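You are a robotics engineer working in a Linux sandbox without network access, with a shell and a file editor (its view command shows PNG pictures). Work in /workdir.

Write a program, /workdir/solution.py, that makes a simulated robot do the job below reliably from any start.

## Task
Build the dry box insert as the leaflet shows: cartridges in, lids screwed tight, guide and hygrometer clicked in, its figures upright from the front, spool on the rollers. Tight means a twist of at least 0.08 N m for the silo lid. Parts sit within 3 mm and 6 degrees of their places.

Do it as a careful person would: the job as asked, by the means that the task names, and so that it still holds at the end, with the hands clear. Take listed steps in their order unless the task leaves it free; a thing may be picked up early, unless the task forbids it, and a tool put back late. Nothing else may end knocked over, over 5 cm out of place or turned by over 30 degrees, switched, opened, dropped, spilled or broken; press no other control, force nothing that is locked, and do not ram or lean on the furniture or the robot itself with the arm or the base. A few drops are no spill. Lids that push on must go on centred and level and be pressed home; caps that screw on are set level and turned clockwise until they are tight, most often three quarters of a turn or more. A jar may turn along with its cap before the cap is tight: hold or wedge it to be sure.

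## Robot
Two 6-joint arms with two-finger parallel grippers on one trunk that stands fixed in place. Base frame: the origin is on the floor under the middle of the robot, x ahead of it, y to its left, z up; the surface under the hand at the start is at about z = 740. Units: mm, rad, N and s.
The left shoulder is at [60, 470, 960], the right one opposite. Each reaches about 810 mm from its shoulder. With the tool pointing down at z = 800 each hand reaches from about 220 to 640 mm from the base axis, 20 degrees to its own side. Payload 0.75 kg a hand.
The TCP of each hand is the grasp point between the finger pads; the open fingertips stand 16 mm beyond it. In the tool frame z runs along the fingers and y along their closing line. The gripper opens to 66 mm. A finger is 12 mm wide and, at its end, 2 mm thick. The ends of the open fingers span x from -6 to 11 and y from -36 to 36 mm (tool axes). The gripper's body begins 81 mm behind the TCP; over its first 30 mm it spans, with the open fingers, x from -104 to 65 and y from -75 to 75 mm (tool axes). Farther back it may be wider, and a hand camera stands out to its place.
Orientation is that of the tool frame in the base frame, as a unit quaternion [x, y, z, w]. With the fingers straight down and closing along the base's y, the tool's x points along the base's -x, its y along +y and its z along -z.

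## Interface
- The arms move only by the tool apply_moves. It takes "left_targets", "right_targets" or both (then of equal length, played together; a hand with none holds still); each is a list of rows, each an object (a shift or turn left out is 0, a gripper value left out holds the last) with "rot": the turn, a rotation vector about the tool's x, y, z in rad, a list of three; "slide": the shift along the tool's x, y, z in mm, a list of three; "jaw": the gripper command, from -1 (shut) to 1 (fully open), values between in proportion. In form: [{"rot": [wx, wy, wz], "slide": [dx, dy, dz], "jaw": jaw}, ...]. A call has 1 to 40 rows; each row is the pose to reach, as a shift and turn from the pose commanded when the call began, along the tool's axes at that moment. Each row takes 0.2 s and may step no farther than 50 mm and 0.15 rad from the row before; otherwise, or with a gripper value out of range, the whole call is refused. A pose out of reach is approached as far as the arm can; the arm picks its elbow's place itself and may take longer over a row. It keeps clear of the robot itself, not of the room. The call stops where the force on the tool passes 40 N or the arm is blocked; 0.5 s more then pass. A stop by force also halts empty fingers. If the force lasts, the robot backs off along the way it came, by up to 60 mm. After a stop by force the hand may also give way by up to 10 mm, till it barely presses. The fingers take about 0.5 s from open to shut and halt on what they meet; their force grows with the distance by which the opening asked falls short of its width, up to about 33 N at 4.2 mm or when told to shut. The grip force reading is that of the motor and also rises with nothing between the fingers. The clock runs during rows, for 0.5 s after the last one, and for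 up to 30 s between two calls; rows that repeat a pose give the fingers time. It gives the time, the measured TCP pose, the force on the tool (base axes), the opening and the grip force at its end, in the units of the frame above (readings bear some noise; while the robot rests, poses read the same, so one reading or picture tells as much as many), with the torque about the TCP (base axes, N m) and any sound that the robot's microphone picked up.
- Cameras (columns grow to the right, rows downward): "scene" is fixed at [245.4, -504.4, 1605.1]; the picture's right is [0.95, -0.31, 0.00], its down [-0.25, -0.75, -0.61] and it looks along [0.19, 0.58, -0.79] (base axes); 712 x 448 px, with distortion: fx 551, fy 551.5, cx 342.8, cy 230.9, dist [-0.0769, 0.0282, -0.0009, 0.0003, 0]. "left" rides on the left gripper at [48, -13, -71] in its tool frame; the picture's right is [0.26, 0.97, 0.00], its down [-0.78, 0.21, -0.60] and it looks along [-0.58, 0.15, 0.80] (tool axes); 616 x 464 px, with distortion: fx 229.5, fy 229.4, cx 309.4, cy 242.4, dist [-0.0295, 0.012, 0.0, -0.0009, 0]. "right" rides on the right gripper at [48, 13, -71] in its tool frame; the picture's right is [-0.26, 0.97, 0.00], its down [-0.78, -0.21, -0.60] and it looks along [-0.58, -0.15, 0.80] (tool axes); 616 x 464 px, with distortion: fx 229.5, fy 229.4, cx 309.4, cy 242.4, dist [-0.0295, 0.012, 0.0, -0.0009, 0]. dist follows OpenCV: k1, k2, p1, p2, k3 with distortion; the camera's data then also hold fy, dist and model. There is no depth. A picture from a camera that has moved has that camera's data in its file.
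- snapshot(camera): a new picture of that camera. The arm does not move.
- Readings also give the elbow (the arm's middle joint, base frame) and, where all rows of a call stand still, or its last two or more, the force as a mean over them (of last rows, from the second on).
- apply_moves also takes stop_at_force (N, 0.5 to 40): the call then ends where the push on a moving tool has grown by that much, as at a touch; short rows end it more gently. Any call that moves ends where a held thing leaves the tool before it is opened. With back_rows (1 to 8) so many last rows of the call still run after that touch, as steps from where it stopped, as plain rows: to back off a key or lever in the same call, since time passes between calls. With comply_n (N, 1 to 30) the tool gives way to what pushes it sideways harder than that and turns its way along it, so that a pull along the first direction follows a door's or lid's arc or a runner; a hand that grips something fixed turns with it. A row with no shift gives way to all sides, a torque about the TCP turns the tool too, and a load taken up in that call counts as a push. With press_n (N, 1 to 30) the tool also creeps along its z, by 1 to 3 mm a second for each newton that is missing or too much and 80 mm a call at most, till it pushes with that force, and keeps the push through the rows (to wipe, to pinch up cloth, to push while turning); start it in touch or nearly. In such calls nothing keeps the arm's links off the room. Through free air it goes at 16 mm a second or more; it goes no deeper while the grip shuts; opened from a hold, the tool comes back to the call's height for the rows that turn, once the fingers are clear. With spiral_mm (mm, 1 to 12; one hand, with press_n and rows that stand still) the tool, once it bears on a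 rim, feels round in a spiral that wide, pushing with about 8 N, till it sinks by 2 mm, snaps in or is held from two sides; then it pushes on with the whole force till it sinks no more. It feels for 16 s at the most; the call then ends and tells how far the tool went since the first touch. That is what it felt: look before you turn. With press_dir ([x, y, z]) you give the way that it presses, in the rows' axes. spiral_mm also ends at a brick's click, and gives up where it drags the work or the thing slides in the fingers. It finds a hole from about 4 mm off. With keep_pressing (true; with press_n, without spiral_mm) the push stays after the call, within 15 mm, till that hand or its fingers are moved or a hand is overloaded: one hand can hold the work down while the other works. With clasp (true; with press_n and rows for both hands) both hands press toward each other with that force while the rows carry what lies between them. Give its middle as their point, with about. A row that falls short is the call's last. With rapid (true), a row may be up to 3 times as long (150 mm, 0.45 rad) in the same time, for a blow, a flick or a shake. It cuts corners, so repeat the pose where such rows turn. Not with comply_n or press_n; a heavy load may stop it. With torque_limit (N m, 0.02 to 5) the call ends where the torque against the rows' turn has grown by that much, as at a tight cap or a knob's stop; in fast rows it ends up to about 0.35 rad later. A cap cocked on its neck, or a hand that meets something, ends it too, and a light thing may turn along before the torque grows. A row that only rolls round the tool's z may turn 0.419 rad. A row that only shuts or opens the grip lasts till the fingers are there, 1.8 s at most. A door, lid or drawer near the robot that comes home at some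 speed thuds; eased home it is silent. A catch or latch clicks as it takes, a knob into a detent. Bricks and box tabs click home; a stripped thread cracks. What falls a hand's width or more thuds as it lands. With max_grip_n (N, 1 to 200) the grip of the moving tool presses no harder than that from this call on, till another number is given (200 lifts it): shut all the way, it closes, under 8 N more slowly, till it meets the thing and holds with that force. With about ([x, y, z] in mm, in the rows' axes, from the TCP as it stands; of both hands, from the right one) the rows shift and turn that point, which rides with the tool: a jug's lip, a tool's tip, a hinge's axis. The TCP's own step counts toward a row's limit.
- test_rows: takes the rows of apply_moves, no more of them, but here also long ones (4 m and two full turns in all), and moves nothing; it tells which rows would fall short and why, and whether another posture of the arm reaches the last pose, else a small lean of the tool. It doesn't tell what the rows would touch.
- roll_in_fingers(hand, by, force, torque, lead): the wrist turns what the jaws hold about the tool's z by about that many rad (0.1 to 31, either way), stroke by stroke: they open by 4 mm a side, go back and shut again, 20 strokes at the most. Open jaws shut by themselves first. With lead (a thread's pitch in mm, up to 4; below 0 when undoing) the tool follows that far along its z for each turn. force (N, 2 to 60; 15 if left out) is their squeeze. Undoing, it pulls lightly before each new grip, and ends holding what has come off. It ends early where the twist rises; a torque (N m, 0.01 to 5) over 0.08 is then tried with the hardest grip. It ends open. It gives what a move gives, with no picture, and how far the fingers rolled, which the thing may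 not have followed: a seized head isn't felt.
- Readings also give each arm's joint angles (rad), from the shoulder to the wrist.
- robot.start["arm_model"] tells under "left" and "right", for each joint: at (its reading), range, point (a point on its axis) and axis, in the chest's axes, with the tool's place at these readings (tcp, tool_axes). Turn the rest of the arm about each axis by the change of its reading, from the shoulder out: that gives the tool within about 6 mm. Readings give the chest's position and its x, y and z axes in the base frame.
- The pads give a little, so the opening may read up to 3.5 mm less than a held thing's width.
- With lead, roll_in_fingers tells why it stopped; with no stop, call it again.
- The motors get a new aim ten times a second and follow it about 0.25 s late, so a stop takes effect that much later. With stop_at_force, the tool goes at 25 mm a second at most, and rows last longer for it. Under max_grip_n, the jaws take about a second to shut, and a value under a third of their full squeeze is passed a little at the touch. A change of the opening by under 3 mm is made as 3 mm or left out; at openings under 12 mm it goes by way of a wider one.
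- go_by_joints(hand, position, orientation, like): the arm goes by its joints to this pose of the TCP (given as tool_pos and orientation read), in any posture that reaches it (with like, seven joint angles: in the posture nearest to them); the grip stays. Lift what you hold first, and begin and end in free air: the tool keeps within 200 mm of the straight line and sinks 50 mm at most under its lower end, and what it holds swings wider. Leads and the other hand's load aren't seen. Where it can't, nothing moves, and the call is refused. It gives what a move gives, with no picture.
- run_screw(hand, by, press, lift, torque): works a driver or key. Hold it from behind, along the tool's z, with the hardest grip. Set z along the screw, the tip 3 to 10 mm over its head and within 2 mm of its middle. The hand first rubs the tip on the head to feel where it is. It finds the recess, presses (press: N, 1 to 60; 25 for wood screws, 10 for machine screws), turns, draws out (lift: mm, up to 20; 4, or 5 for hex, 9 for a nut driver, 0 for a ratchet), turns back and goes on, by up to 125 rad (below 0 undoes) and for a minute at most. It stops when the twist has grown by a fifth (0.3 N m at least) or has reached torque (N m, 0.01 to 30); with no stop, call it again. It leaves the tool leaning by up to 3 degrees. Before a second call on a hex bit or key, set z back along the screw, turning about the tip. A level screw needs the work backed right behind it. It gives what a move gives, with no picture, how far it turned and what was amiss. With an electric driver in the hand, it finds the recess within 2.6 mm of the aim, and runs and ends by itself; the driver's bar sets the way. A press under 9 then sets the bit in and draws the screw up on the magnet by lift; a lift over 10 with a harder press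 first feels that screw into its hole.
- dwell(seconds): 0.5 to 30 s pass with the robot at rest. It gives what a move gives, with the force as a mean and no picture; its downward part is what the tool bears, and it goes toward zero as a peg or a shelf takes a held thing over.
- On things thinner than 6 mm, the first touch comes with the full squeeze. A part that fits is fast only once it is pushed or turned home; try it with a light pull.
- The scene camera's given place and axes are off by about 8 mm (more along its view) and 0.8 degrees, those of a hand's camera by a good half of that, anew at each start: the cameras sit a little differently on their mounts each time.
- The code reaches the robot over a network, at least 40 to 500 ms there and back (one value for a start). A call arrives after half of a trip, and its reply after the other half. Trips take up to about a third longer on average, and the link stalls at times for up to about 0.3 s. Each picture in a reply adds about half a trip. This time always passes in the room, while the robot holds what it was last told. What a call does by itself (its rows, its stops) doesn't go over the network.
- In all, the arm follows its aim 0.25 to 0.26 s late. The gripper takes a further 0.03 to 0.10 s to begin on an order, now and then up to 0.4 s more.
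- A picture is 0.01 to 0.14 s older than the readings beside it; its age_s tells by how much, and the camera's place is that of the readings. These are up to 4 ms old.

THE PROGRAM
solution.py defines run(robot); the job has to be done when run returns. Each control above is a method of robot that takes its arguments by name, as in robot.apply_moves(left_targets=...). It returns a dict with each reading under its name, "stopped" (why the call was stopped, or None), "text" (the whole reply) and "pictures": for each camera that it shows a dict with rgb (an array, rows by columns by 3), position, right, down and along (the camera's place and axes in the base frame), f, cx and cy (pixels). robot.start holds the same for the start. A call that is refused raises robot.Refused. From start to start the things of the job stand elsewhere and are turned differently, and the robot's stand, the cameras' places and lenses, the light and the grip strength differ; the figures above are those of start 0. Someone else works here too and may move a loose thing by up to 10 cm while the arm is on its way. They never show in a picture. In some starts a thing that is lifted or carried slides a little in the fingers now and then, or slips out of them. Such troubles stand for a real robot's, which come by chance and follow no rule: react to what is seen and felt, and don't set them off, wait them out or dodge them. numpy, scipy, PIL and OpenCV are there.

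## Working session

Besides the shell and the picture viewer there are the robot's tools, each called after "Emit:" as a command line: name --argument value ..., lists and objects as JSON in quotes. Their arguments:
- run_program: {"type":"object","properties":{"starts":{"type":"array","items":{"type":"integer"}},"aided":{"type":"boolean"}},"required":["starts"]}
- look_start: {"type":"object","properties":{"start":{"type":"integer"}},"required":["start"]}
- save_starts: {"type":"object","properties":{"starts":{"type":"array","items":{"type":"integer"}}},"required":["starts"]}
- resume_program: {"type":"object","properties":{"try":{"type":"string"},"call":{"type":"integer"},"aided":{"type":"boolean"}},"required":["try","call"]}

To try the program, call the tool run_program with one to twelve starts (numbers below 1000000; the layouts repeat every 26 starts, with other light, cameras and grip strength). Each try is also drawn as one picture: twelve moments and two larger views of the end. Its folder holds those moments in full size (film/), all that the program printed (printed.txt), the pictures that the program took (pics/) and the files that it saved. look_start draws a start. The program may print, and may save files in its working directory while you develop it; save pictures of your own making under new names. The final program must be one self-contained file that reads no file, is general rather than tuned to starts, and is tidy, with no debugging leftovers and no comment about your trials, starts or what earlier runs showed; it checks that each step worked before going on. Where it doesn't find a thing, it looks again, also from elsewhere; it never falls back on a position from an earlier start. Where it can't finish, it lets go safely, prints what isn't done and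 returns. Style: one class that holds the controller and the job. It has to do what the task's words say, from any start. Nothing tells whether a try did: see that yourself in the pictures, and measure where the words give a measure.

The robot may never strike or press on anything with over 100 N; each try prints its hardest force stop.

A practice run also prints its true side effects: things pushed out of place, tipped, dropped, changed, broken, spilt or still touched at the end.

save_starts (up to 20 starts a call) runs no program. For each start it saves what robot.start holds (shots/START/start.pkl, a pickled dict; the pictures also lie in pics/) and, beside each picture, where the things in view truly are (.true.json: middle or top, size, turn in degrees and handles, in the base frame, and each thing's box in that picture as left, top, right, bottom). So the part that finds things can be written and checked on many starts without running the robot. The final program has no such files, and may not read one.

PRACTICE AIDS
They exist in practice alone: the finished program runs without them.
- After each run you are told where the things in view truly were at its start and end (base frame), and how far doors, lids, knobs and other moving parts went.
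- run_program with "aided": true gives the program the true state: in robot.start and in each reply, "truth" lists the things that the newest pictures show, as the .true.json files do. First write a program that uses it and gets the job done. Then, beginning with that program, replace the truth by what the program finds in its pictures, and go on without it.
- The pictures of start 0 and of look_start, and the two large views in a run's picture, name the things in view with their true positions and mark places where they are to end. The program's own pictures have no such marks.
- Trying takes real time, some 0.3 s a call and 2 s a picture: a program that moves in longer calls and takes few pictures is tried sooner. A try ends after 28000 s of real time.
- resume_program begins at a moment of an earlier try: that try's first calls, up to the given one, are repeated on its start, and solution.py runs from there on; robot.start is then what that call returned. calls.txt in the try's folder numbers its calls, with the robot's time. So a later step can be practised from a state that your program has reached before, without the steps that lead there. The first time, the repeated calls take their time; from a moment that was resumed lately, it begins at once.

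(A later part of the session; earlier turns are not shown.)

```bash
cd /workdir && ls && wc -l src/*.py x/*.py
```

```text
an_e.py
an_edge.py
an_err.py
an_err2.py
an_fric.py
an_g.py
an_k.py
an_lay.py
an_m.py
an_s.py
an_top.py
build.py
chassis.pkl
dev.py
ed.py
err.pkl
kin.py
m_chassis.py
m_finger.py
m_parts.py
pics
runs
shots
solution.py
src
start0
t_ik.py
t_plan.py
t_station.py
tools_mont.py
v
v_close.py
vis0.py
vv.py
vz.py
x
xlib.py
   75 src/a_geom.py
  108 src/b_shape.py
  138 src/c_fit.py
  130 src/d_parts.py
   85 src/e_arm.py
   62 src/f_plan.py
   63 src/g_kinds.py
  213 src/m_control.py
   90 src/n_handle.py
  102 src/o_stand.py
  106 src/p_pick.py
   53 src/q_fit.py
   75 x/base.py
   23 x/e1.py
   12 x/e2.py
   18 x/e3.py
   18 x/e4.py
   38 x/e5.py
   32 x/e6.py
   28 x/e7.py
 1469 total
```

```bash
cd /workdir && cat src/a_geom.py src/b_shape.py src/c_fit.py
```

```text
from types import SimpleNamespace

import cv2
import numpy as np
from scipy.sparse import coo_matrix
from scipy.sparse.csgraph import dijkstra
from scipy.spatial import ConvexHull
from scipy.spatial.transform import Rotation

EX, EY, EZ = np.eye(3)


# ---------------------------------------------------------------- poses

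def unit(v):
    v = np.asarray(v, float)
    return v / np.maximum(np.linalg.norm(v, axis=-1, keepdims=True), 1e-12)


def rot(vector):
    return cv2.Rodrigues(np.asarray(vector, float))[0]


def rot_vector(matrix):
    return Rotation.from_matrix(matrix).as_rotvec()


def pose(position=(0, 0, 0), axes=None):
    m = np.eye(4)
    m[:3, 3] = position
    if axes is not None:
        m[:3, :3] = axes
    return m


def flat(x, y, z, yaw=0.0):
    return pose((x, y, z), rot(EZ * yaw))


def inverse(m):
    return pose(-m[:3, :3].T @ m[:3, 3], m[:3, :3].T)


def carry(m, points):
    return np.asarray(points, float) @ m[:3, :3].T + m[:3, 3]


def nudge(step):
    """The pose of a small step: a shift (mm) and a rotation vector."""
    return pose(step[:3], rot(step[3:]))


def gap(a, b):
    """The step from pose a to pose b, in a's axes."""
    d = inverse(a) @ b
    return np.r_[d[:3, 3], rot_vector(d[:3, :3])]


def wrap(angle):
    return (angle + np.pi) % (2 * np.pi) - np.pi


def heading(v):
    return float(np.arctan2(v[1], v[0]))


def level(yaw):
    return np.array([np.cos(yaw), np.sin(yaw), 0.0])


def between(a, b):
    """The smallest rotation that turns direction a into direction b."""
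    axis = np.cross(a, b)
    return rot(unit(axis) * np.arctan2(np.linalg.norm(axis), np.dot(a, b)))


# ---------------------------------------------------------------- shapes
# A shape is a dict. Its "edges" are rows of: a point, the normals of the two faces that meet there,
# and two colour weights. The first weight is high on the part where the edge is an outline, the
# second is high on the first face where both faces show. "tubes" and "blocks" are its solids.

NONE = np.zeros(3)
LIGHT = np.ones(3) / 3
BLUISH = np.array([-0.7, 0.0, 0.7])
GREY = np.array([-0.6, 0.0, 1.0])
PALE = np.array([0.0, 0.0, 1.0])
ORANGE = np.array([1.0, -1.0, -0.1])
BLUE = np.array([-0.8, -0.2, 1.0])
PURPLE = np.array([0.4, -1.0, 0.6])
GREEN = np.array([-1.0, 1.1, -0.1])


def edge_rows(points, first, second, outline, crease):
    points = np.asarray(points, float)
    return np.hstack([np.broadcast_to(np.asarray(v, float), points.shape)
                      for v in (points, first, second, outline, crease)])


def line(a, b, count, first, second, outline=NONE, crease=NONE):
    along = (np.arange(count)[:, None] + 0.5) / count
    return edge_rows(np.add(a, along * np.subtract(b, a)), first, second, outline, crease)


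def arc(centre, radius, count, up=1, out=1, outline=NONE, crease=NONE, span=(0, 360)):
    angle = np.radians(span[0] + (span[1] - span[0]) * (np.arange(count) + 0.5) / count)
    radial = np.c_[np.cos(angle), np.sin(angle), np.zeros(count)]
    return edge_rows(np.add(centre, radius * radial), EZ * up, radial * out, outline, crease)


def oblong(x0, x1, y0, y1, z, counts, out=1, outline=NONE, crease=NONE):
    sides = (((x0, y0), (x1, y0), -EY), ((x1, y0), (x1, y1), EX),
             ((x1, y1), (x0, y1), EY), ((x0, y1), (x0, y0), -EX))
    return np.vstack([line((*a, z), (*b, z), counts[k % 2], EZ, normal * out, outline, crease)
                      for k, (a, b, normal) in enumerate(sides)])


def turned(rows, place):
    axes = place[:3, :3].T
    return np.hstack([carry(place, rows[:, :3]), rows[:, 3:6] @ axes, rows[:, 6:9] @ axes, rows[:, 9:]])


def block(xs, ys, zs):
    return np.array([(x, y, z) for x in xs for y in ys for z in zs], float)


def shape(edges, tubes=(), blocks=(), sides=()):
    """tubes: (x, y, bore radius, radius, bottom, top), along z; blocks: corners of convex solids;
    sides: (x, y, radius, bottom, top, count, weight) of cylinders whose outline is to be used."""
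    hulls = [np.unique(ConvexHull(b).equations.round(6), axis=0) for b in blocks]
    most = max([len(h) for h in hulls], default=1)
    planes = np.array([np.resize(h, (most, 4)) for h in hulls]).reshape(-1, most, 4)
    return {"edges": np.vstack(edges), "tubes": np.array(tubes, float).reshape(-1, 6),
            "blocks": list(blocks), "planes": planes, "sides": sides}


def edges_from(form, eye):
    """The shape's edge rows, with the outlines of its cylinders as seen from the eye."""
    rows = [form["edges"]]
    for x, y, radius, z0, z1, count, weight in form["sides"]:
        to_eye = eye[:2] - (x, y)
        spread = np.arccos(min(radius / max(np.linalg.norm(to_eye), 1e-6), 1.0))
        for side in (-1, 1):
            out = level(heading(to_eye) + side * spread)
            foot = np.array([x, y, 0.0]) + radius * out
            facing = side * np.cross(out, EZ)
            rows.append(line(foot + z0 * EZ, foot + z1 * EZ, count, facing, out, weight, weight))
    return np.vstack(rows)


def distance_to(form, points):
    """How far each point is, at least, from the shape's solids."""
    gaps = [np.full(len(points), np.inf)]
    if len(form["planes"]):
        gaps.append((np.einsum("nk,bpk->nbp", points, form["planes"][..., :3]) + form["planes"][..., 3]).max(2).min(1))
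    for x, y, _, radius, z0, z1 in form["tubes"]:
        gaps.append(np.max([np.hypot(*(points[:, :2] - (x, y)).T) - radius, z0 - points[:, 2], points[:, 2] - z1], 0))
    return np.min(gaps, 0)


def hidden(form, eye, points, swell=-0.3):
    """Which points lie behind the shape's solids (grown by swell), seen from the eye."""
    way = points - eye
    out = np.zeros(len(points), bool)
    with np.errstate(divide="ignore", invalid="ignore"):
        if len(form["planes"]):
            normals = form["planes"][..., :3]
            start = normals @ eye + form["planes"][..., 3] - swell
            rate = np.einsum("nk,bpk->nbp", way, normals)
            at = -start / np.where(np.abs(rate) < 1e-9, 1e-9, rate)
            enter = np.where(rate < -1e-9, at, 0).max(2)
            leave = np.where(rate < -1e-9, 1, at).min(2)
            out |= (np.maximum(enter, 0) < np.minimum(leave, 1)).any(1)
        for x, y, bore, radius, z0, z1 in form["tubes"]:
            ends = (np.array([[z0 - swell], [z1 + swell]]) - eye[2]) / way[:, 2]
            off = eye[:2] - (x, y)
            a, b = (way[:, :2] ** 2).sum(1), way[:, :2] @ off
            root = np.sqrt(b * b - a * (off @ off - (radius + swell) ** 2))
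            enter = np.maximum(np.maximum(ends.min(0), 0), (-b - root) / a)
            leave = np.minimum(np.minimum(ends.max(0), 1), (-b + root) / a)
            widest = np.maximum(*[a * t * t + 2 * b * t + off @ off for t in (enter, leave)])
            out |= (enter < leave) & (widest > max(bore - swell, 0) ** 2 * (bore > 0))
    return out


# ---------------------------------------------------------------- pictures

def project(view, points):
    """Pixels of points given in the camera's axes."""
    z = np.maximum(points[..., 2], 1e-3)
    x, y = points[..., 0] / z, points[..., 1] / z
    k1, k2, p1, p2, k3 = view["dist"]
    r = np.minimum(x * x + y * y, 3.5)
    gain = 1 + r * (k1 + r * (k2 + r * k3))
    return np.stack([view["f"] * (x * gain + 2 * p1 * x * y + p2 * (r + 2 * x * x)) + view["cx"],
                     view["fy"] * (y * gain + p1 * (r + 2 * y * y) + 2 * p2 * x * y) + view["cy"]], -1)


def sight(view, pixels):
    """Directions, in the camera's axes, in which pixels look."""
    matrix = np.array([[view["f"], 0, view["cx"]], [0, view["fy"], view["cy"]], [0, 0, 1.0]])
    plain = cv2.undistortPoints(np.asarray(pixels, float).reshape(-1, 1, 2), matrix, view["dist"])
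    return np.c_[plain.reshape(-1, 2), np.ones(len(plain))]


def sample(image, pixels):
    grid = pixels.astype(np.float32).reshape(len(pixels), -1, 2)
    values = cv2.remap(image, grid[..., 0], grid[..., 1], cv2.INTER_LINEAR, borderMode=cv2.BORDER_REPLICATE)
    return values.reshape(pixels.shape[:-1] + image.shape[2:])


def make_view(picture):
    axes = np.array([picture["right"], picture["down"], picture["along"]], float).T
    left, _, right = np.linalg.svd(axes)
    view = {key: float(picture[key]) for key in ("f", "fy", "cx", "cy")}
    view.update(dist=np.array(picture["dist"], float), given=pose(picture["position"], left @ right), cover=[],
                image=cv2.GaussianBlur(np.asarray(picture["rgb"], np.float32), (0, 0), 0.6))
    return view


def shown_edges(view, form, place, cover=(), border=3):
    """The edges of a shape at a place (camera's axes) that show: their row numbers, points,
    directions along them and toward their high side, and colour weights."""
    eye = inverse(place)[:3, 3]
    rows = edges_from(form, eye)
    points, first, second = rows[:, :3], rows[:, 3:6], rows[:, 6:9]
    look = unit(eye - points)
    face1, face2 = (first * look).sum(1), (second * look).sum(1)
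    weights = np.where(((face1 > 0) & (face2 > 0))[:, None], rows[:, 12:], rows[:, 9:12])
    high = np.where((face1 > 0)[:, None], -second, -first)
    seen = carry(place, points)
    pixels = project(view, seen)
    size = view["image"].shape[1::-1]
    keep = (np.maximum(face1, face2) > 0.06) & weights.any(1) & (seen[:, 2] > 10)
    keep &= (pixels > border).all(1) & (pixels < np.subtract(size, border + 1)).all(1)
    index = np.flatnonzero(keep)
    index = index[~hidden(form, eye, points[index])]
    for other, other_place, swell in [*view["cover"], *cover]:
        back = inverse(other_place)
        index = index[~hidden(other, back[:3, 3], carry(back, seen[index]), swell)]
    return index, points[index], np.cross(first, second)[index], high[index], weights[index]


def edge_normals(view, place, points, along, high):
    pixels = project(view, carry(place, points))
    tangent = unit(project(view, carry(place, points + 0.1 * along)) - pixels)
    normal = np.c_[-tangent[:, 1], tangent[:, 0]]
    side = ((project(view, carry(place, points + 0.1 * high)) - pixels) * normal).sum(1)
    return pixels, normal * np.where(side < 0, -1, 1)[:, None]


def seek_edges(view, pixels, normal, weights, reach):
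    """For each edge point, the offset along its normal of the likeliest step in colour, and its height."""
    offsets = np.arange(-reach - 1.5, reach + 1.6, 0.5)
    tangent = np.c_[-normal[:, 1], normal[:, 0]]
    grid = (pixels[:, None, None] + offsets[:, None, None] * normal[:, None, None]
            + np.array([-1.0, 0.0, 1.0])[:, None] * tangent[:, None, None])
    profile = np.einsum("nosc,nc->no", sample(view["image"], grid), weights) / 3
    slope = (profile[:, 4:] + profile[:, 3:-1] - profile[:, 1:-3] - profile[:, :-4]) / 3
    offsets = offsets[2:-2]
    middle = slope[:, 1:-1]
    peaks = np.where((middle >= slope[:, :-2]) & (middle > slope[:, 2:]), np.maximum(middle, 0), 0)
    best = (np.sqrt(peaks) * np.exp(-0.5 * (offsets[1:-1] / reach) ** 2)).argmax(1)
    row = np.arange(len(best))
    before, top, after = slope[row, best], slope[row, best + 1], slope[row, best + 2]
    shift = np.clip(0.5 * (before - after) / np.minimum(before - 2 * top + after, -1e-6), -1, 1)
    return offsets[best + 1] + 0.5 * shift, peaks[row, best]


def pixel_rates(view, place, points, normal):
    """How far each edge point moves along its normal for a small step of the shape, in its own axes."""
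    seen = carry(place, points)
    slant = np.c_[normal, -(normal * seen[:, :2]).sum(1) / seen[:, 2]] * (view["f"] / seen[:, 2:])
    slant = slant @ place[:3, :3]
    return np.c_[slant, np.cross(points, slant)]


def fit_shape(view, form, start, doubt, cover=(), reaches=(8, 6, 4, 3, 2, 2), prior=None):
    """Draws a shape onto the picture's edges. doubt holds the deviations (mm, rad; in the shape's axes)
    of the prior place, or their covariance. Gives a dict: place, the share and count of the shown
    edge points that were met, and the information that they hold on a step of the shape."""
    doubt = np.asarray(doubt, float)
    stiffness = np.linalg.inv(doubt) if doubt.ndim == 2 else np.diag(1 / doubt ** 2)
    prior = start if prior is None else prior
    place = start
    for reach in reaches:
        _, points, along, high, weights = shown_edges(view, form, place, cover)
        if len(points) < 8:
            return {"place": start, "share": 0.0, "count": 0, "shown": len(points), "info": np.zeros((6, 6))}
        pixels, normal = edge_normals(view, place, points, along, high)
        offset, height = seek_edges(view, pixels, normal, weights, reach)
        found = pixels + offset[:, None] * normal
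        trust = np.clip((height - 1.0) / 5.0, 0, 1)
        for scale in (0.5 * reach, 0.3 * reach, 0.2 * reach):
            miss = ((found - project(view, carry(place, points))) * normal).sum(1)
            weight = trust / (1 + (miss / max(scale, 0.6)) ** 2) ** 2
            rates = pixel_rates(view, place, points, normal)
            info = rates.T @ (rates * weight[:, None])
            place = place @ nudge(np.linalg.solve(info + stiffness,
                                                  rates.T @ (weight * miss) + stiffness @ gap(place, prior)))
    met = (np.abs(miss) < 1.0) & (height > 2.0)
    return {"place": place, "share": float(met.mean()), "count": int(met.sum()), "shown": len(met), "info": info}


def slide_shape(view, form, place, reach, cover=()):
    """Coarse search: turns the place about the camera to where, within reach pixels, the edges agree best."""
    _, points, along, high, weights = shown_edges(view, form, place, cover)
    if len(points) < 8:
        return place, 0.0
    pick = slice(None, None, max(1, len(points) // 200))
    pixels, normal = edge_normals(view, place, points[pick], along[pick], high[pick])
    if "soft" not in view:
        view["soft"] = cv2.GaussianBlur(view["image"], (0, 0), 1.2)
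    steps = np.arange(-reach, reach + 1, 2.0)
    shifts = np.stack(np.meshgrid(steps, steps), -1).reshape(-1, 2)
    at = pixels[:, None] + shifts
    rise = sample(view["soft"], at + 1.5 * normal[:, None]) - sample(view["soft"], at - 1.5 * normal[:, None])
    score = np.tanh(np.einsum("nsc,nc->ns", rise, weights[pick]) / 15).mean(0)
    best = (score - 0.03 * (shifts ** 2).sum(1) / reach ** 2).argmax()
    a, b = unit(sight(view, [pixels.mean(0), pixels.mean(0) + shifts[best]]))
    return pose(axes=between(a, b)) @ place, float(score[best])
```

```bash
cd /workdir && cat src/d_parts.py src/e_arm.py src/f_plan.py src/g_kinds.py
```

```text
# ---------------------------------------------------------------- the parts, in mm
# The chassis has its origin on the table between the silos, the guide's socket toward -x and its
# front toward -y. Round parts have their axis along z.

SILO_X, SILO_TOP, PLATE_TOP = 99.0, 44.0, 4.0
LEAD = 3.0 / (2 * np.pi)
RING_Y, RING_TOP = -68.0, 12.0
SOCKET_X, SOCKET_TOP = -146.0, 17.0
POCKET_X, POCKET_TOP = 40.0, 27.1
# The corners of a finger in the tool's axes, with y counted from its gripping face, and the point that grips.
FINGER = np.array([(-0.94, -0.58, 16), (8.44, -0.48, 16), (8.44, 1.63, 16), (-21, 4.89, -40), (15.95, 16.37, -20),
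                   (19, 3, -20), (-27, 7, -60), (-20, 45, -60), (30, 7, -50), (27, 45, -45), (21, 22, -22)])
PAD = np.array([3.0, 0.0, 8.0])


def chassis_shape():
    edges, tubes = [], []
    blocks = [block((-157, 120), (-42, 42), (0, PLATE_TOP)), block((-28, 28), (-94, 0), (0, PLATE_TOP))]
    straights = [((-149, 41.9), (112, 41.9), EY, 70), ((-149, -41.9), (-58, -41.9), -EY, 26),
                 ((58, -41.9), (112, -41.9), -EY, 16), ((-160, -31), (-160, 31), -EX, 20),
                 ((123, -31), (123, 31), EX, 20), ((-28, -48), (-28, -87), -EX, 12),
                 ((28, -48), (28, -87), EX, 12), ((-19, -96), (19, -96), -EY, 12)]
    corners = [(112.2, 31.1, 10.8, 0), (-149.2, 31.1, 10.8, 90), (-149.2, -31.1, 10.8, 180),
               (112.2, -31.1, 10.8, 270), (-19.3, -87.3, 8.7, 180), (19.3, -87.3, 8.7, 270)]
    for z, up, outline, crease in ((4.3, 1, BLUISH, LIGHT), (0, -1, -LIGHT, NONE)):
        edges += [line((*a, z), (*b, z), n, EZ * up, out, outline, crease) for a, b, out, n in straights]
        edges += [arc((x, y, z), r, 5, up, 1, outline, crease, (a, a + 90)) for x, y, r, a in corners]
    for side in (-1, 1):
        rim = (side * SILO_X, 0, 43.8)
        edges += [arc(rim, 15.35, 48, 1, -1, LIGHT, LIGHT), arc(rim, 18.5, 48, 1, 1, PALE, LIGHT)]
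        tubes.append((side * SILO_X, 0, 15.35, 19.5, 0, 43.8))
        for end in (-1, 1):
            walls = [((-16, 16), (38.9, 41), (12, 1)), ((-16, -13.7), (29.2, 38.9), (1, 3)),
                     ((13.7, 16), (29.2, 38.9), (1, 3))]
            for xs, ys, counts in walls:
                xs, ys = np.add(xs, side * POCKET_X), sorted(np.multiply(ys, end))
                edges.append(oblong(*xs, *ys, POCKET_TOP, counts, 1, LIGHT, LIGHT))
                blocks.append(block(xs, ys, (0, POCKET_TOP)))
        blocks += [block((SOCKET_X + side * 6.3, SOCKET_X + side * 9.4), (-13.4, 13.4), (0, 15.4)),
                   block((SOCKET_X - 9.4, SOCKET_X + 9.4), (side * 10.3, side * 13.4), (0, 15.4))]
    edges += [arc((0, RING_Y, RING_TOP), 22.24, 60, 1, -1, LIGHT, LIGHT),
              arc((0, RING_Y, RING_TOP), 24.44, 60, 1, 1, LIGHT, LIGHT),
              oblong(SOCKET_X - 9.4, SOCKET_X + 9.4, -13.4, 13.4, SOCKET_TOP, (7, 10), 1, LIGHT, LIGHT),
              oblong(SOCKET_X - 6.3, SOCKET_X + 6.3, -10.3, 10.3, 15.4, (6, 9), -1, LIGHT, LIGHT)]
    tubes.append((0, RING_Y, 22.2, 24.4, 0, RING_TOP))
    return shape(edges, tubes, blocks)


def cartridge_shape():
    return shape([arc((0, 0, 54), 14.5, 48, 1, 1, GREY), arc((0, 0, 50), 14.5, 48, -1, 1, -ORANGE),
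                  arc((0, 0, 4.7), 14.25, 48, -1, 1, ORANGE)],
                 [(0, 0, 0, 13.8, 0, 50), (0, 0, 0, 14.7, 50, 54)], sides=[(0, 0, 14.25, 6, 44, 14, ORANGE)])


def lid_shape():
    return shape([arc((0, 0, 27.2), 22.3, 72, 1, 1, BLUE, LIGHT / 2), arc((0, 0, 1), 22.6, 72, -1, 1, BLUE)],
                 [(0, 0, 0, 22.3, 1, 27.2)], sides=[(0, 0, 22.8, 2, 25, 12, BLUE)])


def hygrometer_shape():
    return shape([arc((0, 0, 19.7), 20.3, 60, 1, 1, -LIGHT), arc((0, 0, 0), 20.25, 60, -1, 1, -LIGHT),
                  oblong(-16, 16, -9, 9, 20, (20, 12), 1, LIGHT, LIGHT)],
                 [(0, 0, 0, 20.2, 0, 19.6)], sides=[(0, 0, 20.5, 1, 19, 10, -LIGHT)])


def roller_shape():
    edges, tubes, sides = [], [(0, 0, 0, 11, -35.8, 35.8)], [(0, 0, 11.15, -24.5, 24.5, 24, PALE)]
    for end in (-1, 1):
        edges += [arc((0, 0, end * 27.9), 15.1, 48, end, 1, PALE), arc((0, 0, end * 25.5), 15.1, 48, -end, 1, PALE),
                  arc((0, 0, end * 36), 8.1, 24, end, 1, -LIGHT, -LIGHT), arc((0, 0, end * 36), 10.8, 36, end, 1, LIGHT)]
        flange = sorted((end * 25.5, end * 27.9))
        tubes.append((0, 0, 0, 15.1, *flange))
        sides.append((0, 0, 15.1, *flange, 2, PALE))
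    return shape(edges, tubes, sides=sides)


def spool_shape():
    edges, tubes = [], [(0, 0, 26, 59.3, -22.15, 22.15)]
    for end in (-1, 1):
        edges += [arc((0, 0, end * 22.15), 70.1, 120, end, 1, -LIGHT), arc((0, 0, end * 19.2), 70.1, 120, -end, 1, -LIGHT),
                  arc((0, 0, end * 22.3), 47.6, 72, end, 1, LIGHT, LIGHT),
                  arc((0, 0, end * 22.3), 33.75, 60, end, -1, LIGHT, LIGHT),
                  arc((0, 0, end * 18.7), 60.3, 90, end, 1, PURPLE, PURPLE)]
        tubes.append((0, 0, 26, 70.1, *sorted((end * 19.2, end * 22.15))))
    return shape(edges, tubes, sides=[(0, 0, 60.3, -19.2, 19.2, 12, PURPLE)])


def guide_shape():
    edges, corners = [], [block((-5.94, 5.94), (-9.75, 9.75), (0,))]
    for side in (-1, 1):
        face = pose((side * 5.94, 0, 72.25), [[0, 0, side], [side, 0, 0], [0, 1, 0]])
        edges += [turned(arc((0, 0, 0), 9.75, 16, 1, 1, GREEN, NONE, (0, 180)), face),
                  turned(arc((0, -0.5, 0.6), 5, 18, 1, 1, ORANGE / 2, ORANGE / 2), face)]
        edges += [line((side * 5.94, y * 9.75, 22), (side * 5.94, y * 9.75, 72.25), 24, side * EX, y * EY, GREEN)
                  for y in (-1, 1)]
    for angle in np.radians(np.arange(0, 181, 20)):
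        before, out, after = (rot(EX * (angle + step)) @ EY for step in (-0.175, 0, 0.175))
        ends = [72.25 * EZ + 9.75 * out + x * EX for x in (-5.94, 5.94)]
        edges.append(line(*ends, 6, before, after, GREEN))
        corners.append(ends)
    return shape(edges, blocks=[np.vstack(corners)])


def fingers_shape(opening):
    """Both fingers, in the tool's axes."""
    edges, blocks = [], []
    for side in (-1, 1):
        p = (FINGER + (0, opening / 2, 0)) * (1, side, 1)
        for a, b, count, faces in ((p[0], p[3], 40, (-side * EY, -EX)), (p[0], p[1], 8, (-side * EY, EZ)),
                                   (p[2], 0.2 * p[2] + 0.8 * p[4], 32, (EX, side * EY + EZ))):
            along = unit(b - a)
            edges.append(line(a, b, count, *[unit(n - along * (along @ n)) for n in faces], -LIGHT, -LIGHT))
        blocks.append(p)
    return shape(edges), shape([np.zeros((0, 15))], blocks=blocks)


def hand_points(opening):
    """Points on the outside of the gripper, in the tool's axes."""
    slices = [(16, -1, 8.5, 2), (4, -5, 12, 7), (-8, -9, 15, 12), (-20, -13, 20, 20), (-33, -18, 24, 33),
              (-45, -22, 28, 43), (-62, -27, 30, 43)]
    finger = np.vstack([block((x0, (x0 + x1) / 2, x1), (0, y / 2, y), (z,)) for z, x0, x1, y in slices])
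    finger = finger + (0, opening / 2, 0)
    return np.vstack([finger, finger * (1, -1, 1), block((-30, 0, 30), np.linspace(-75, 75, 7), (-81, -111)),
                      block(np.linspace(-104, 65, 8), (-35, 0, 35), (-81, -115, -150)),
                      block((-35, 0, 35), (-35, 0, 35), (-190, -230))])


SHAPES = {"chassis": chassis_shape, "roller": roller_shape, "cartridge": cartridge_shape, "lid": lid_shape,
          "hygrometer": hygrometer_shape, "guide": guide_shape, "spool": spool_shape}


# ---------------------------------------------------------------- the arms

TABLE = 740.0
HANDS = ("left", "right")
JOINTS = [0, 1, 3, 4, 5, 6]
DOWN = np.diag([-1.0, 1.0, -1.0])
# Weight and friction make a joint rest off its aim: reading minus aim after moving up (first row) or down.
# The shoulder's figures hold with the wrist 500 mm out, and grow in proportion.
LAG = np.array([[-2.6, 6.0, 1.5, -3.0, -3.8, -3.0], [4.0, 35.0, 13.0, 3.0, 2.5, 4.0]]) / 1000
STIFFNESS = np.array([270.0, 270, 250, 120, 145, 100])
REACH = 592.0
JOINT_MARGINS = np.array([0.1, 0.015, 0.1, 1.0, 0.12, 0.2])
# What the readings don't tell of an arm: offsets of its joints, a shift of its base, a step at its tool.
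ARM_DOUBT = np.array([0.02, 0.012, 0.012, 0.06, 0.02, 0.04, 1.5, 1.5, 3, 0.8, 0.8, 0.8, 0.004, 0.004, 0.004])


def pointing(yaw, pitch=0.0, lean=0.0):
    """Tool axes with the fingers down and the camera looking toward yaw; then the fingers are
    tipped that way by pitch, and to the left of it by lean."""
    return rot(EZ * yaw) @ rot(-EY * pitch) @ rot(EX * lean) @ DOWN


def make_arm(model, chest):
    left, _, right = np.linalg.svd(np.array(model["tool_axes"], float).T)
    return SimpleNamespace(at=np.array(model["at"])[JOINTS], limits=np.array(model["range"])[JOINTS].T,
                           points=carry(chest, np.array(model["point"])[JOINTS]),
                           axes=unit(np.array(model["axis"])[JOINTS]) @ chest[:3, :3].T,
                           tool=chest @ pose(model["tcp"], left @ right))


def forward(arm, joints):
    """The tool's pose at these joint angles, and how it moves (shift, turn) with each of them."""
    turn, shift, points, axes = np.eye(3), np.zeros(3), [], []
    for point, axis, angle in zip(arm.points, arm.axes, joints - arm.at):
        points.append(turn @ point + shift)
        axes.append(turn @ axis)
        turn = turn @ rot(axis * angle)
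        shift = points[-1] - turn @ point
    tool = pose(shift, turn) @ arm.tool
    return tool, np.hstack([np.cross(axes, tool[:3, 3] - points), axes]).T


def angle_about(axis, a, b):
    return np.arctan2(np.linalg.det([axis, a, b]), a @ b - (a @ axis) * (b @ axis))


def wrist_reach(arm, tool):
    """From the shoulder to the wrist, with the tool at this pose."""
    return tool[..., :3, 3] - np.linalg.norm(arm.tool[:3, 3] - arm.points[4]) * tool[..., :3, 2] - arm.points[1]


def backward(arm, tool):
    """Joint angles that bring the tool to a pose, or as near as the arm's length allows,
    with the elbow up and the wrist bent down, or up if the fingers are near level."""
    upper, fore = arm.points[2] - arm.points[1], arm.points[4] - arm.points[2]
    a, b = np.linalg.norm(upper), np.linalg.norm(fore)
    reach = wrist_reach(arm, tool)
    bend = np.arccos(np.clip((reach @ reach - a * a - b * b) / (2 * a * b), -1, 0.98))
    turns = [angle_about(arm.axes[0], upper + fore, reach), 0, bend - angle_about(arm.axes[2], upper, fore)]
    swung = rot(arm.axes[0] * turns[0])
    turns[1] = angle_about(arm.axes[1], upper + rot(arm.axes[2] * turns[2]) @ fore, swung.T @ reach)
    rest = (swung @ rot(arm.axes[1] * turns[1]) @ rot(arm.axes[2] * turns[2])).T @ tool[:3, :3] @ arm.tool[:3, :3].T
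    twist_axis, pitch_axis, roll_axis = arm.axes[3:]
    pitch = np.arccos(np.clip(unit(fore) @ rest @ arm.tool[:3, 2], -1, 1))
    tip = (pitch if tool[2, 2] < -0.3 else -pitch) - angle_about(pitch_axis, fore, arm.tool[:3, 2])
    tipped = rot(pitch_axis * tip)
    twist = angle_about(twist_axis, tipped @ roll_axis, rest @ roll_axis)
    roll = angle_about(roll_axis, pitch_axis, (rot(twist_axis * twist) @ tipped).T @ rest @ pitch_axis)
    return wrap(arm.at + (*turns, twist, tip, roll))


def lag_scale(arm, tool):
    out = np.linalg.norm((wrist_reach(arm, tool) + 50 * tool[:3, 2])[:2])
    return np.array([1, out / 500, 1, 1, 1, 1])


def true_tool(arm, joints, errors):
    return pose(errors[6:9]) @ forward(arm, joints + errors[:6])[0] @ nudge(errors[9:])


def joints_for(arm, tool, errors):
    plain = pose(-errors[6:9]) @ tool @ inverse(nudge(errors[9:]))
    return backward(arm, plain @ inverse(forward(arm, backward(arm, plain))[0]) @ plain) - errors[:6]


# ---------------------------------------------------------------- where the chassis can stand

def chassis_gaps(stands, discs):
    """For rows of x, y and yaw: how far the chassis' plate keeps from discs (x, y, radius) and
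    from the ends of the room that it has on the table."""
    x, y, yaw = stands.T
    cos, sin = np.cos(yaw), np.sin(yaw)
    corners = np.array([x + u * cos - v * sin
                        for u, v in ((-158, -40), (-158, 40), (121, -40), (121, 40), (-26, -94), (26, -94))])
    gaps = [corners.min(0) - 195, 720 - corners.max(0)]
    for cx, cy, radius in discs:
        u, v = (cx - x) * cos + (cy - y) * sin, (cy - y) * cos - (cx - x) * sin
        for middle_u, middle_v, half_u, half_v in ((-18.5, 0, 141.5, 42), (0, -48, 28, 48)):
            du, dv = np.abs(u - middle_u) - half_u, np.abs(v - middle_v) - half_v
            gaps.append(np.hypot(np.maximum(du, 0), np.maximum(dv, 0)) + np.minimum(np.maximum(du, dv), 0) - radius)
    return np.min(gaps, 0)


def stand_poses(stands):
    places = np.tile(np.eye(4), (len(stands), 1, 1))
    places[:, :3, :3] = Rotation.from_rotvec(stands[:, 2:] * EZ).as_matrix()
    places[:, :3, 3] = np.c_[stands[:, :2], np.full(len(stands), TABLE)]
    return places


def spare_reach(arm, tools):
    """How much of the arm's length is left at these tool poses. The wrist has to keep off the robot's
    stand, and the fingers must not point back at the shoulder."""
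    reach = wrist_reach(arm, tools)
    wrist = reach + arm.points[1]
    outward = (unit(reach[..., :2]) * tools[..., :2, 2]).sum(-1)
    return np.min([REACH - np.linalg.norm(reach, axis=-1), 200 * (outward + 0.12),
                   np.maximum(wrist[..., 0] - 290, wrist[..., 2] - 910)], 0)


def cheapest_way(start, toll, price):
    """The way of the chassis over a grid of x, y and yaw to the stand with the least price plus
    cost of getting there. toll and price are functions of rows of stands."""
    steps = np.array([15.0, 15.0, np.radians(10)])
    lows, highs = np.minimum((230, -300), start[:2]), np.maximum((640, 260), start[:2])
    before, after = (np.ceil(np.abs(end - start[:2]) / steps[:2]).astype(int) for end in (lows, highs))
    size = (*(before + after + 1), 36)
    cells = np.indices(size).reshape(3, -1).T
    stands = start + (cells - (*before, 0)) * steps
    tolls, links = toll(stands), []
    for move in np.indices((3, 3, 3)).reshape(3, -1).T[14:] - 1:
        other = cells + move
        inside = np.flatnonzero(((other >= 0) & (other < size))[:, :2].all(1))
        other = np.ravel_multi_index(other[inside].T, size, mode="wrap")
        links.append((np.linalg.norm(move * (15, 15, 20)) * (tolls[inside] + tolls[other]) / 2, inside, other))
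    lengths, inside, other = (np.concatenate(part) for part in zip(*links))
    costs, came_from = dijkstra(coo_matrix((lengths, (inside, other)), (len(cells),) * 2), directed=False,
                                indices=np.ravel_multi_index((*before, 0), size), return_predecessors=True)
    way = [int(np.argmin(costs + 200 * (costs > 0) + price(stands)))]
    while came_from[way[-1]] >= 0:
        way.append(came_from[way[-1]])
    way = stands[way[::-1]]
    way[:, 2] = np.unwrap(way[:, 2])
    way[1:-1] = (way[:-2] + 2 * way[1:-1] + way[2:]) / 4
    return way


# ---------------------------------------------------------------- what goes where
# For each kind of part, in the leaflet's order: the hand that fits it, its seats in the chassis, the height
# above a seat at which it first meets the chassis, its width in the grip, how far the fingers open for it,
# its radius on the table and its weight (N).

AXLE = np.array([[0.0, 1, 0], [0, 0, 1], [1, 0, 0]])
KINDS = {
    "roller": SimpleNamespace(hand="left", seats=[pose((x, 0, 22), AXLE) for x in (POCKET_X, -POCKET_X)],
                              mouth=16, width=22.3, wide=40, radius=38, weight=0.3),
    "cartridge": SimpleNamespace(hand="right", seats=[pose((x, 0, 5)) for x in (-SILO_X, SILO_X)],
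                                 mouth=40, width=28.7, wide=52, radius=15, weight=0.3),
    "lid": SimpleNamespace(hand="right", seats=[pose((x, 0, 36)) for x in (-SILO_X, SILO_X)],
                           mouth=22, width=46.5, wide=66, radius=24, weight=0.2),
    "hygrometer": SimpleNamespace(hand="right", seats=[pose((0, RING_Y, PLATE_TOP))],
                                  mouth=8, width=41, wide=62, radius=21, weight=0.2),
    "guide": SimpleNamespace(hand="left", seats=[pose((SOCKET_X, 0, 5))],
                             mouth=12, width=19.5, wide=40, radius=12, weight=0.2),
    "spool": SimpleNamespace(hand="left", seats=[pose((0, 0, 92.7), AXLE)],
                             mouth=8, width=42, wide=62, radius=72, weight=2.8),
}
GRIP_HEIGHTS = {"cartridge": 50.0, "lid": 18.0, "hygrometer": 18.0, "guide": 58.0}


def align(kind, place, goal):
    """Of the poses in which a part is as good as at its goal, the one that is turned the least from place."""
    axis = goal[:3, 2]
    if kind == "hygrometer":
        return goal
    if kind == "guide":
        return goal if place[:3, 0] @ goal[:3, 0] > 0 else goal @ flat(0, 0, 0, np.pi)
    if kind in ("roller", "spool") and place[:3, 2] @ axis < 0:
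        axis = -axis
    return pose(goal[:3, 3], between(place[:3, 2], axis) @ place[:3, :3])


def grasps_from_above(point, yaws, pitches=(0, 10, 20, 30, 40), leans=(0,), pad=PAD):
    return [(pose(point, pointing(yaw, pitch, lean)) @ pose(-pad), 12 * pitch + 3 * (pitch > 0) + 10 * abs(lean))
            for yaw in yaws for pitch in np.radians(pitches) for lean in np.radians(leans)]


def grasps(kind, place):
    """Tool poses that grip a part at this place, each with a cost."""
    centre, both_ways = place[:3, 3], np.array([0, np.pi])
    if kind == "spool":
        return [(pose(centre + 46 * EZ - 4 * level(yaw), pointing(yaw + skew, np.pi / 2) @ rot(EZ * roll))
                 @ pose((-PAD[0], 0, 0)), 60 * abs(skew)) for yaw in heading(place[:3, 2]) + both_ways
                for skew in np.radians([0, -8, 8, -16, 16]) for roll in (-np.pi / 2, np.pi / 2)]
    if kind == "roller":
        return grasps_from_above(centre, heading(place[:3, 2]) + both_ways, (0, 15), (0, -10, 10, -20, 20))
    point = centre + EZ * GRIP_HEIGHTS[kind]
    if kind == "guide":
        return grasps_from_above(point, heading(place[:3, 0]) + both_ways, (0, -10, 10, 20, 30))
    return grasps_from_above(point, np.radians(np.arange(0, 360, 15)), pad=PAD * (0.3 if kind == "lid" else 1, 1, 1))


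def landings(kind, held, goal):
    """Tool poses that bring a part, held like this, to its goal."""
    places = [tool @ held for tool, _ in grasps(kind, goal)]
    aligned = [align(kind, place, goal) for place in places]
    likeness = np.array([np.trace(a[:3, :3].T @ b[:3, :3]) for a, b in zip(places, aligned)])
    return [place @ inverse(held) for place, like in zip(aligned, likeness) if like > likeness.max() - 0.01]
```

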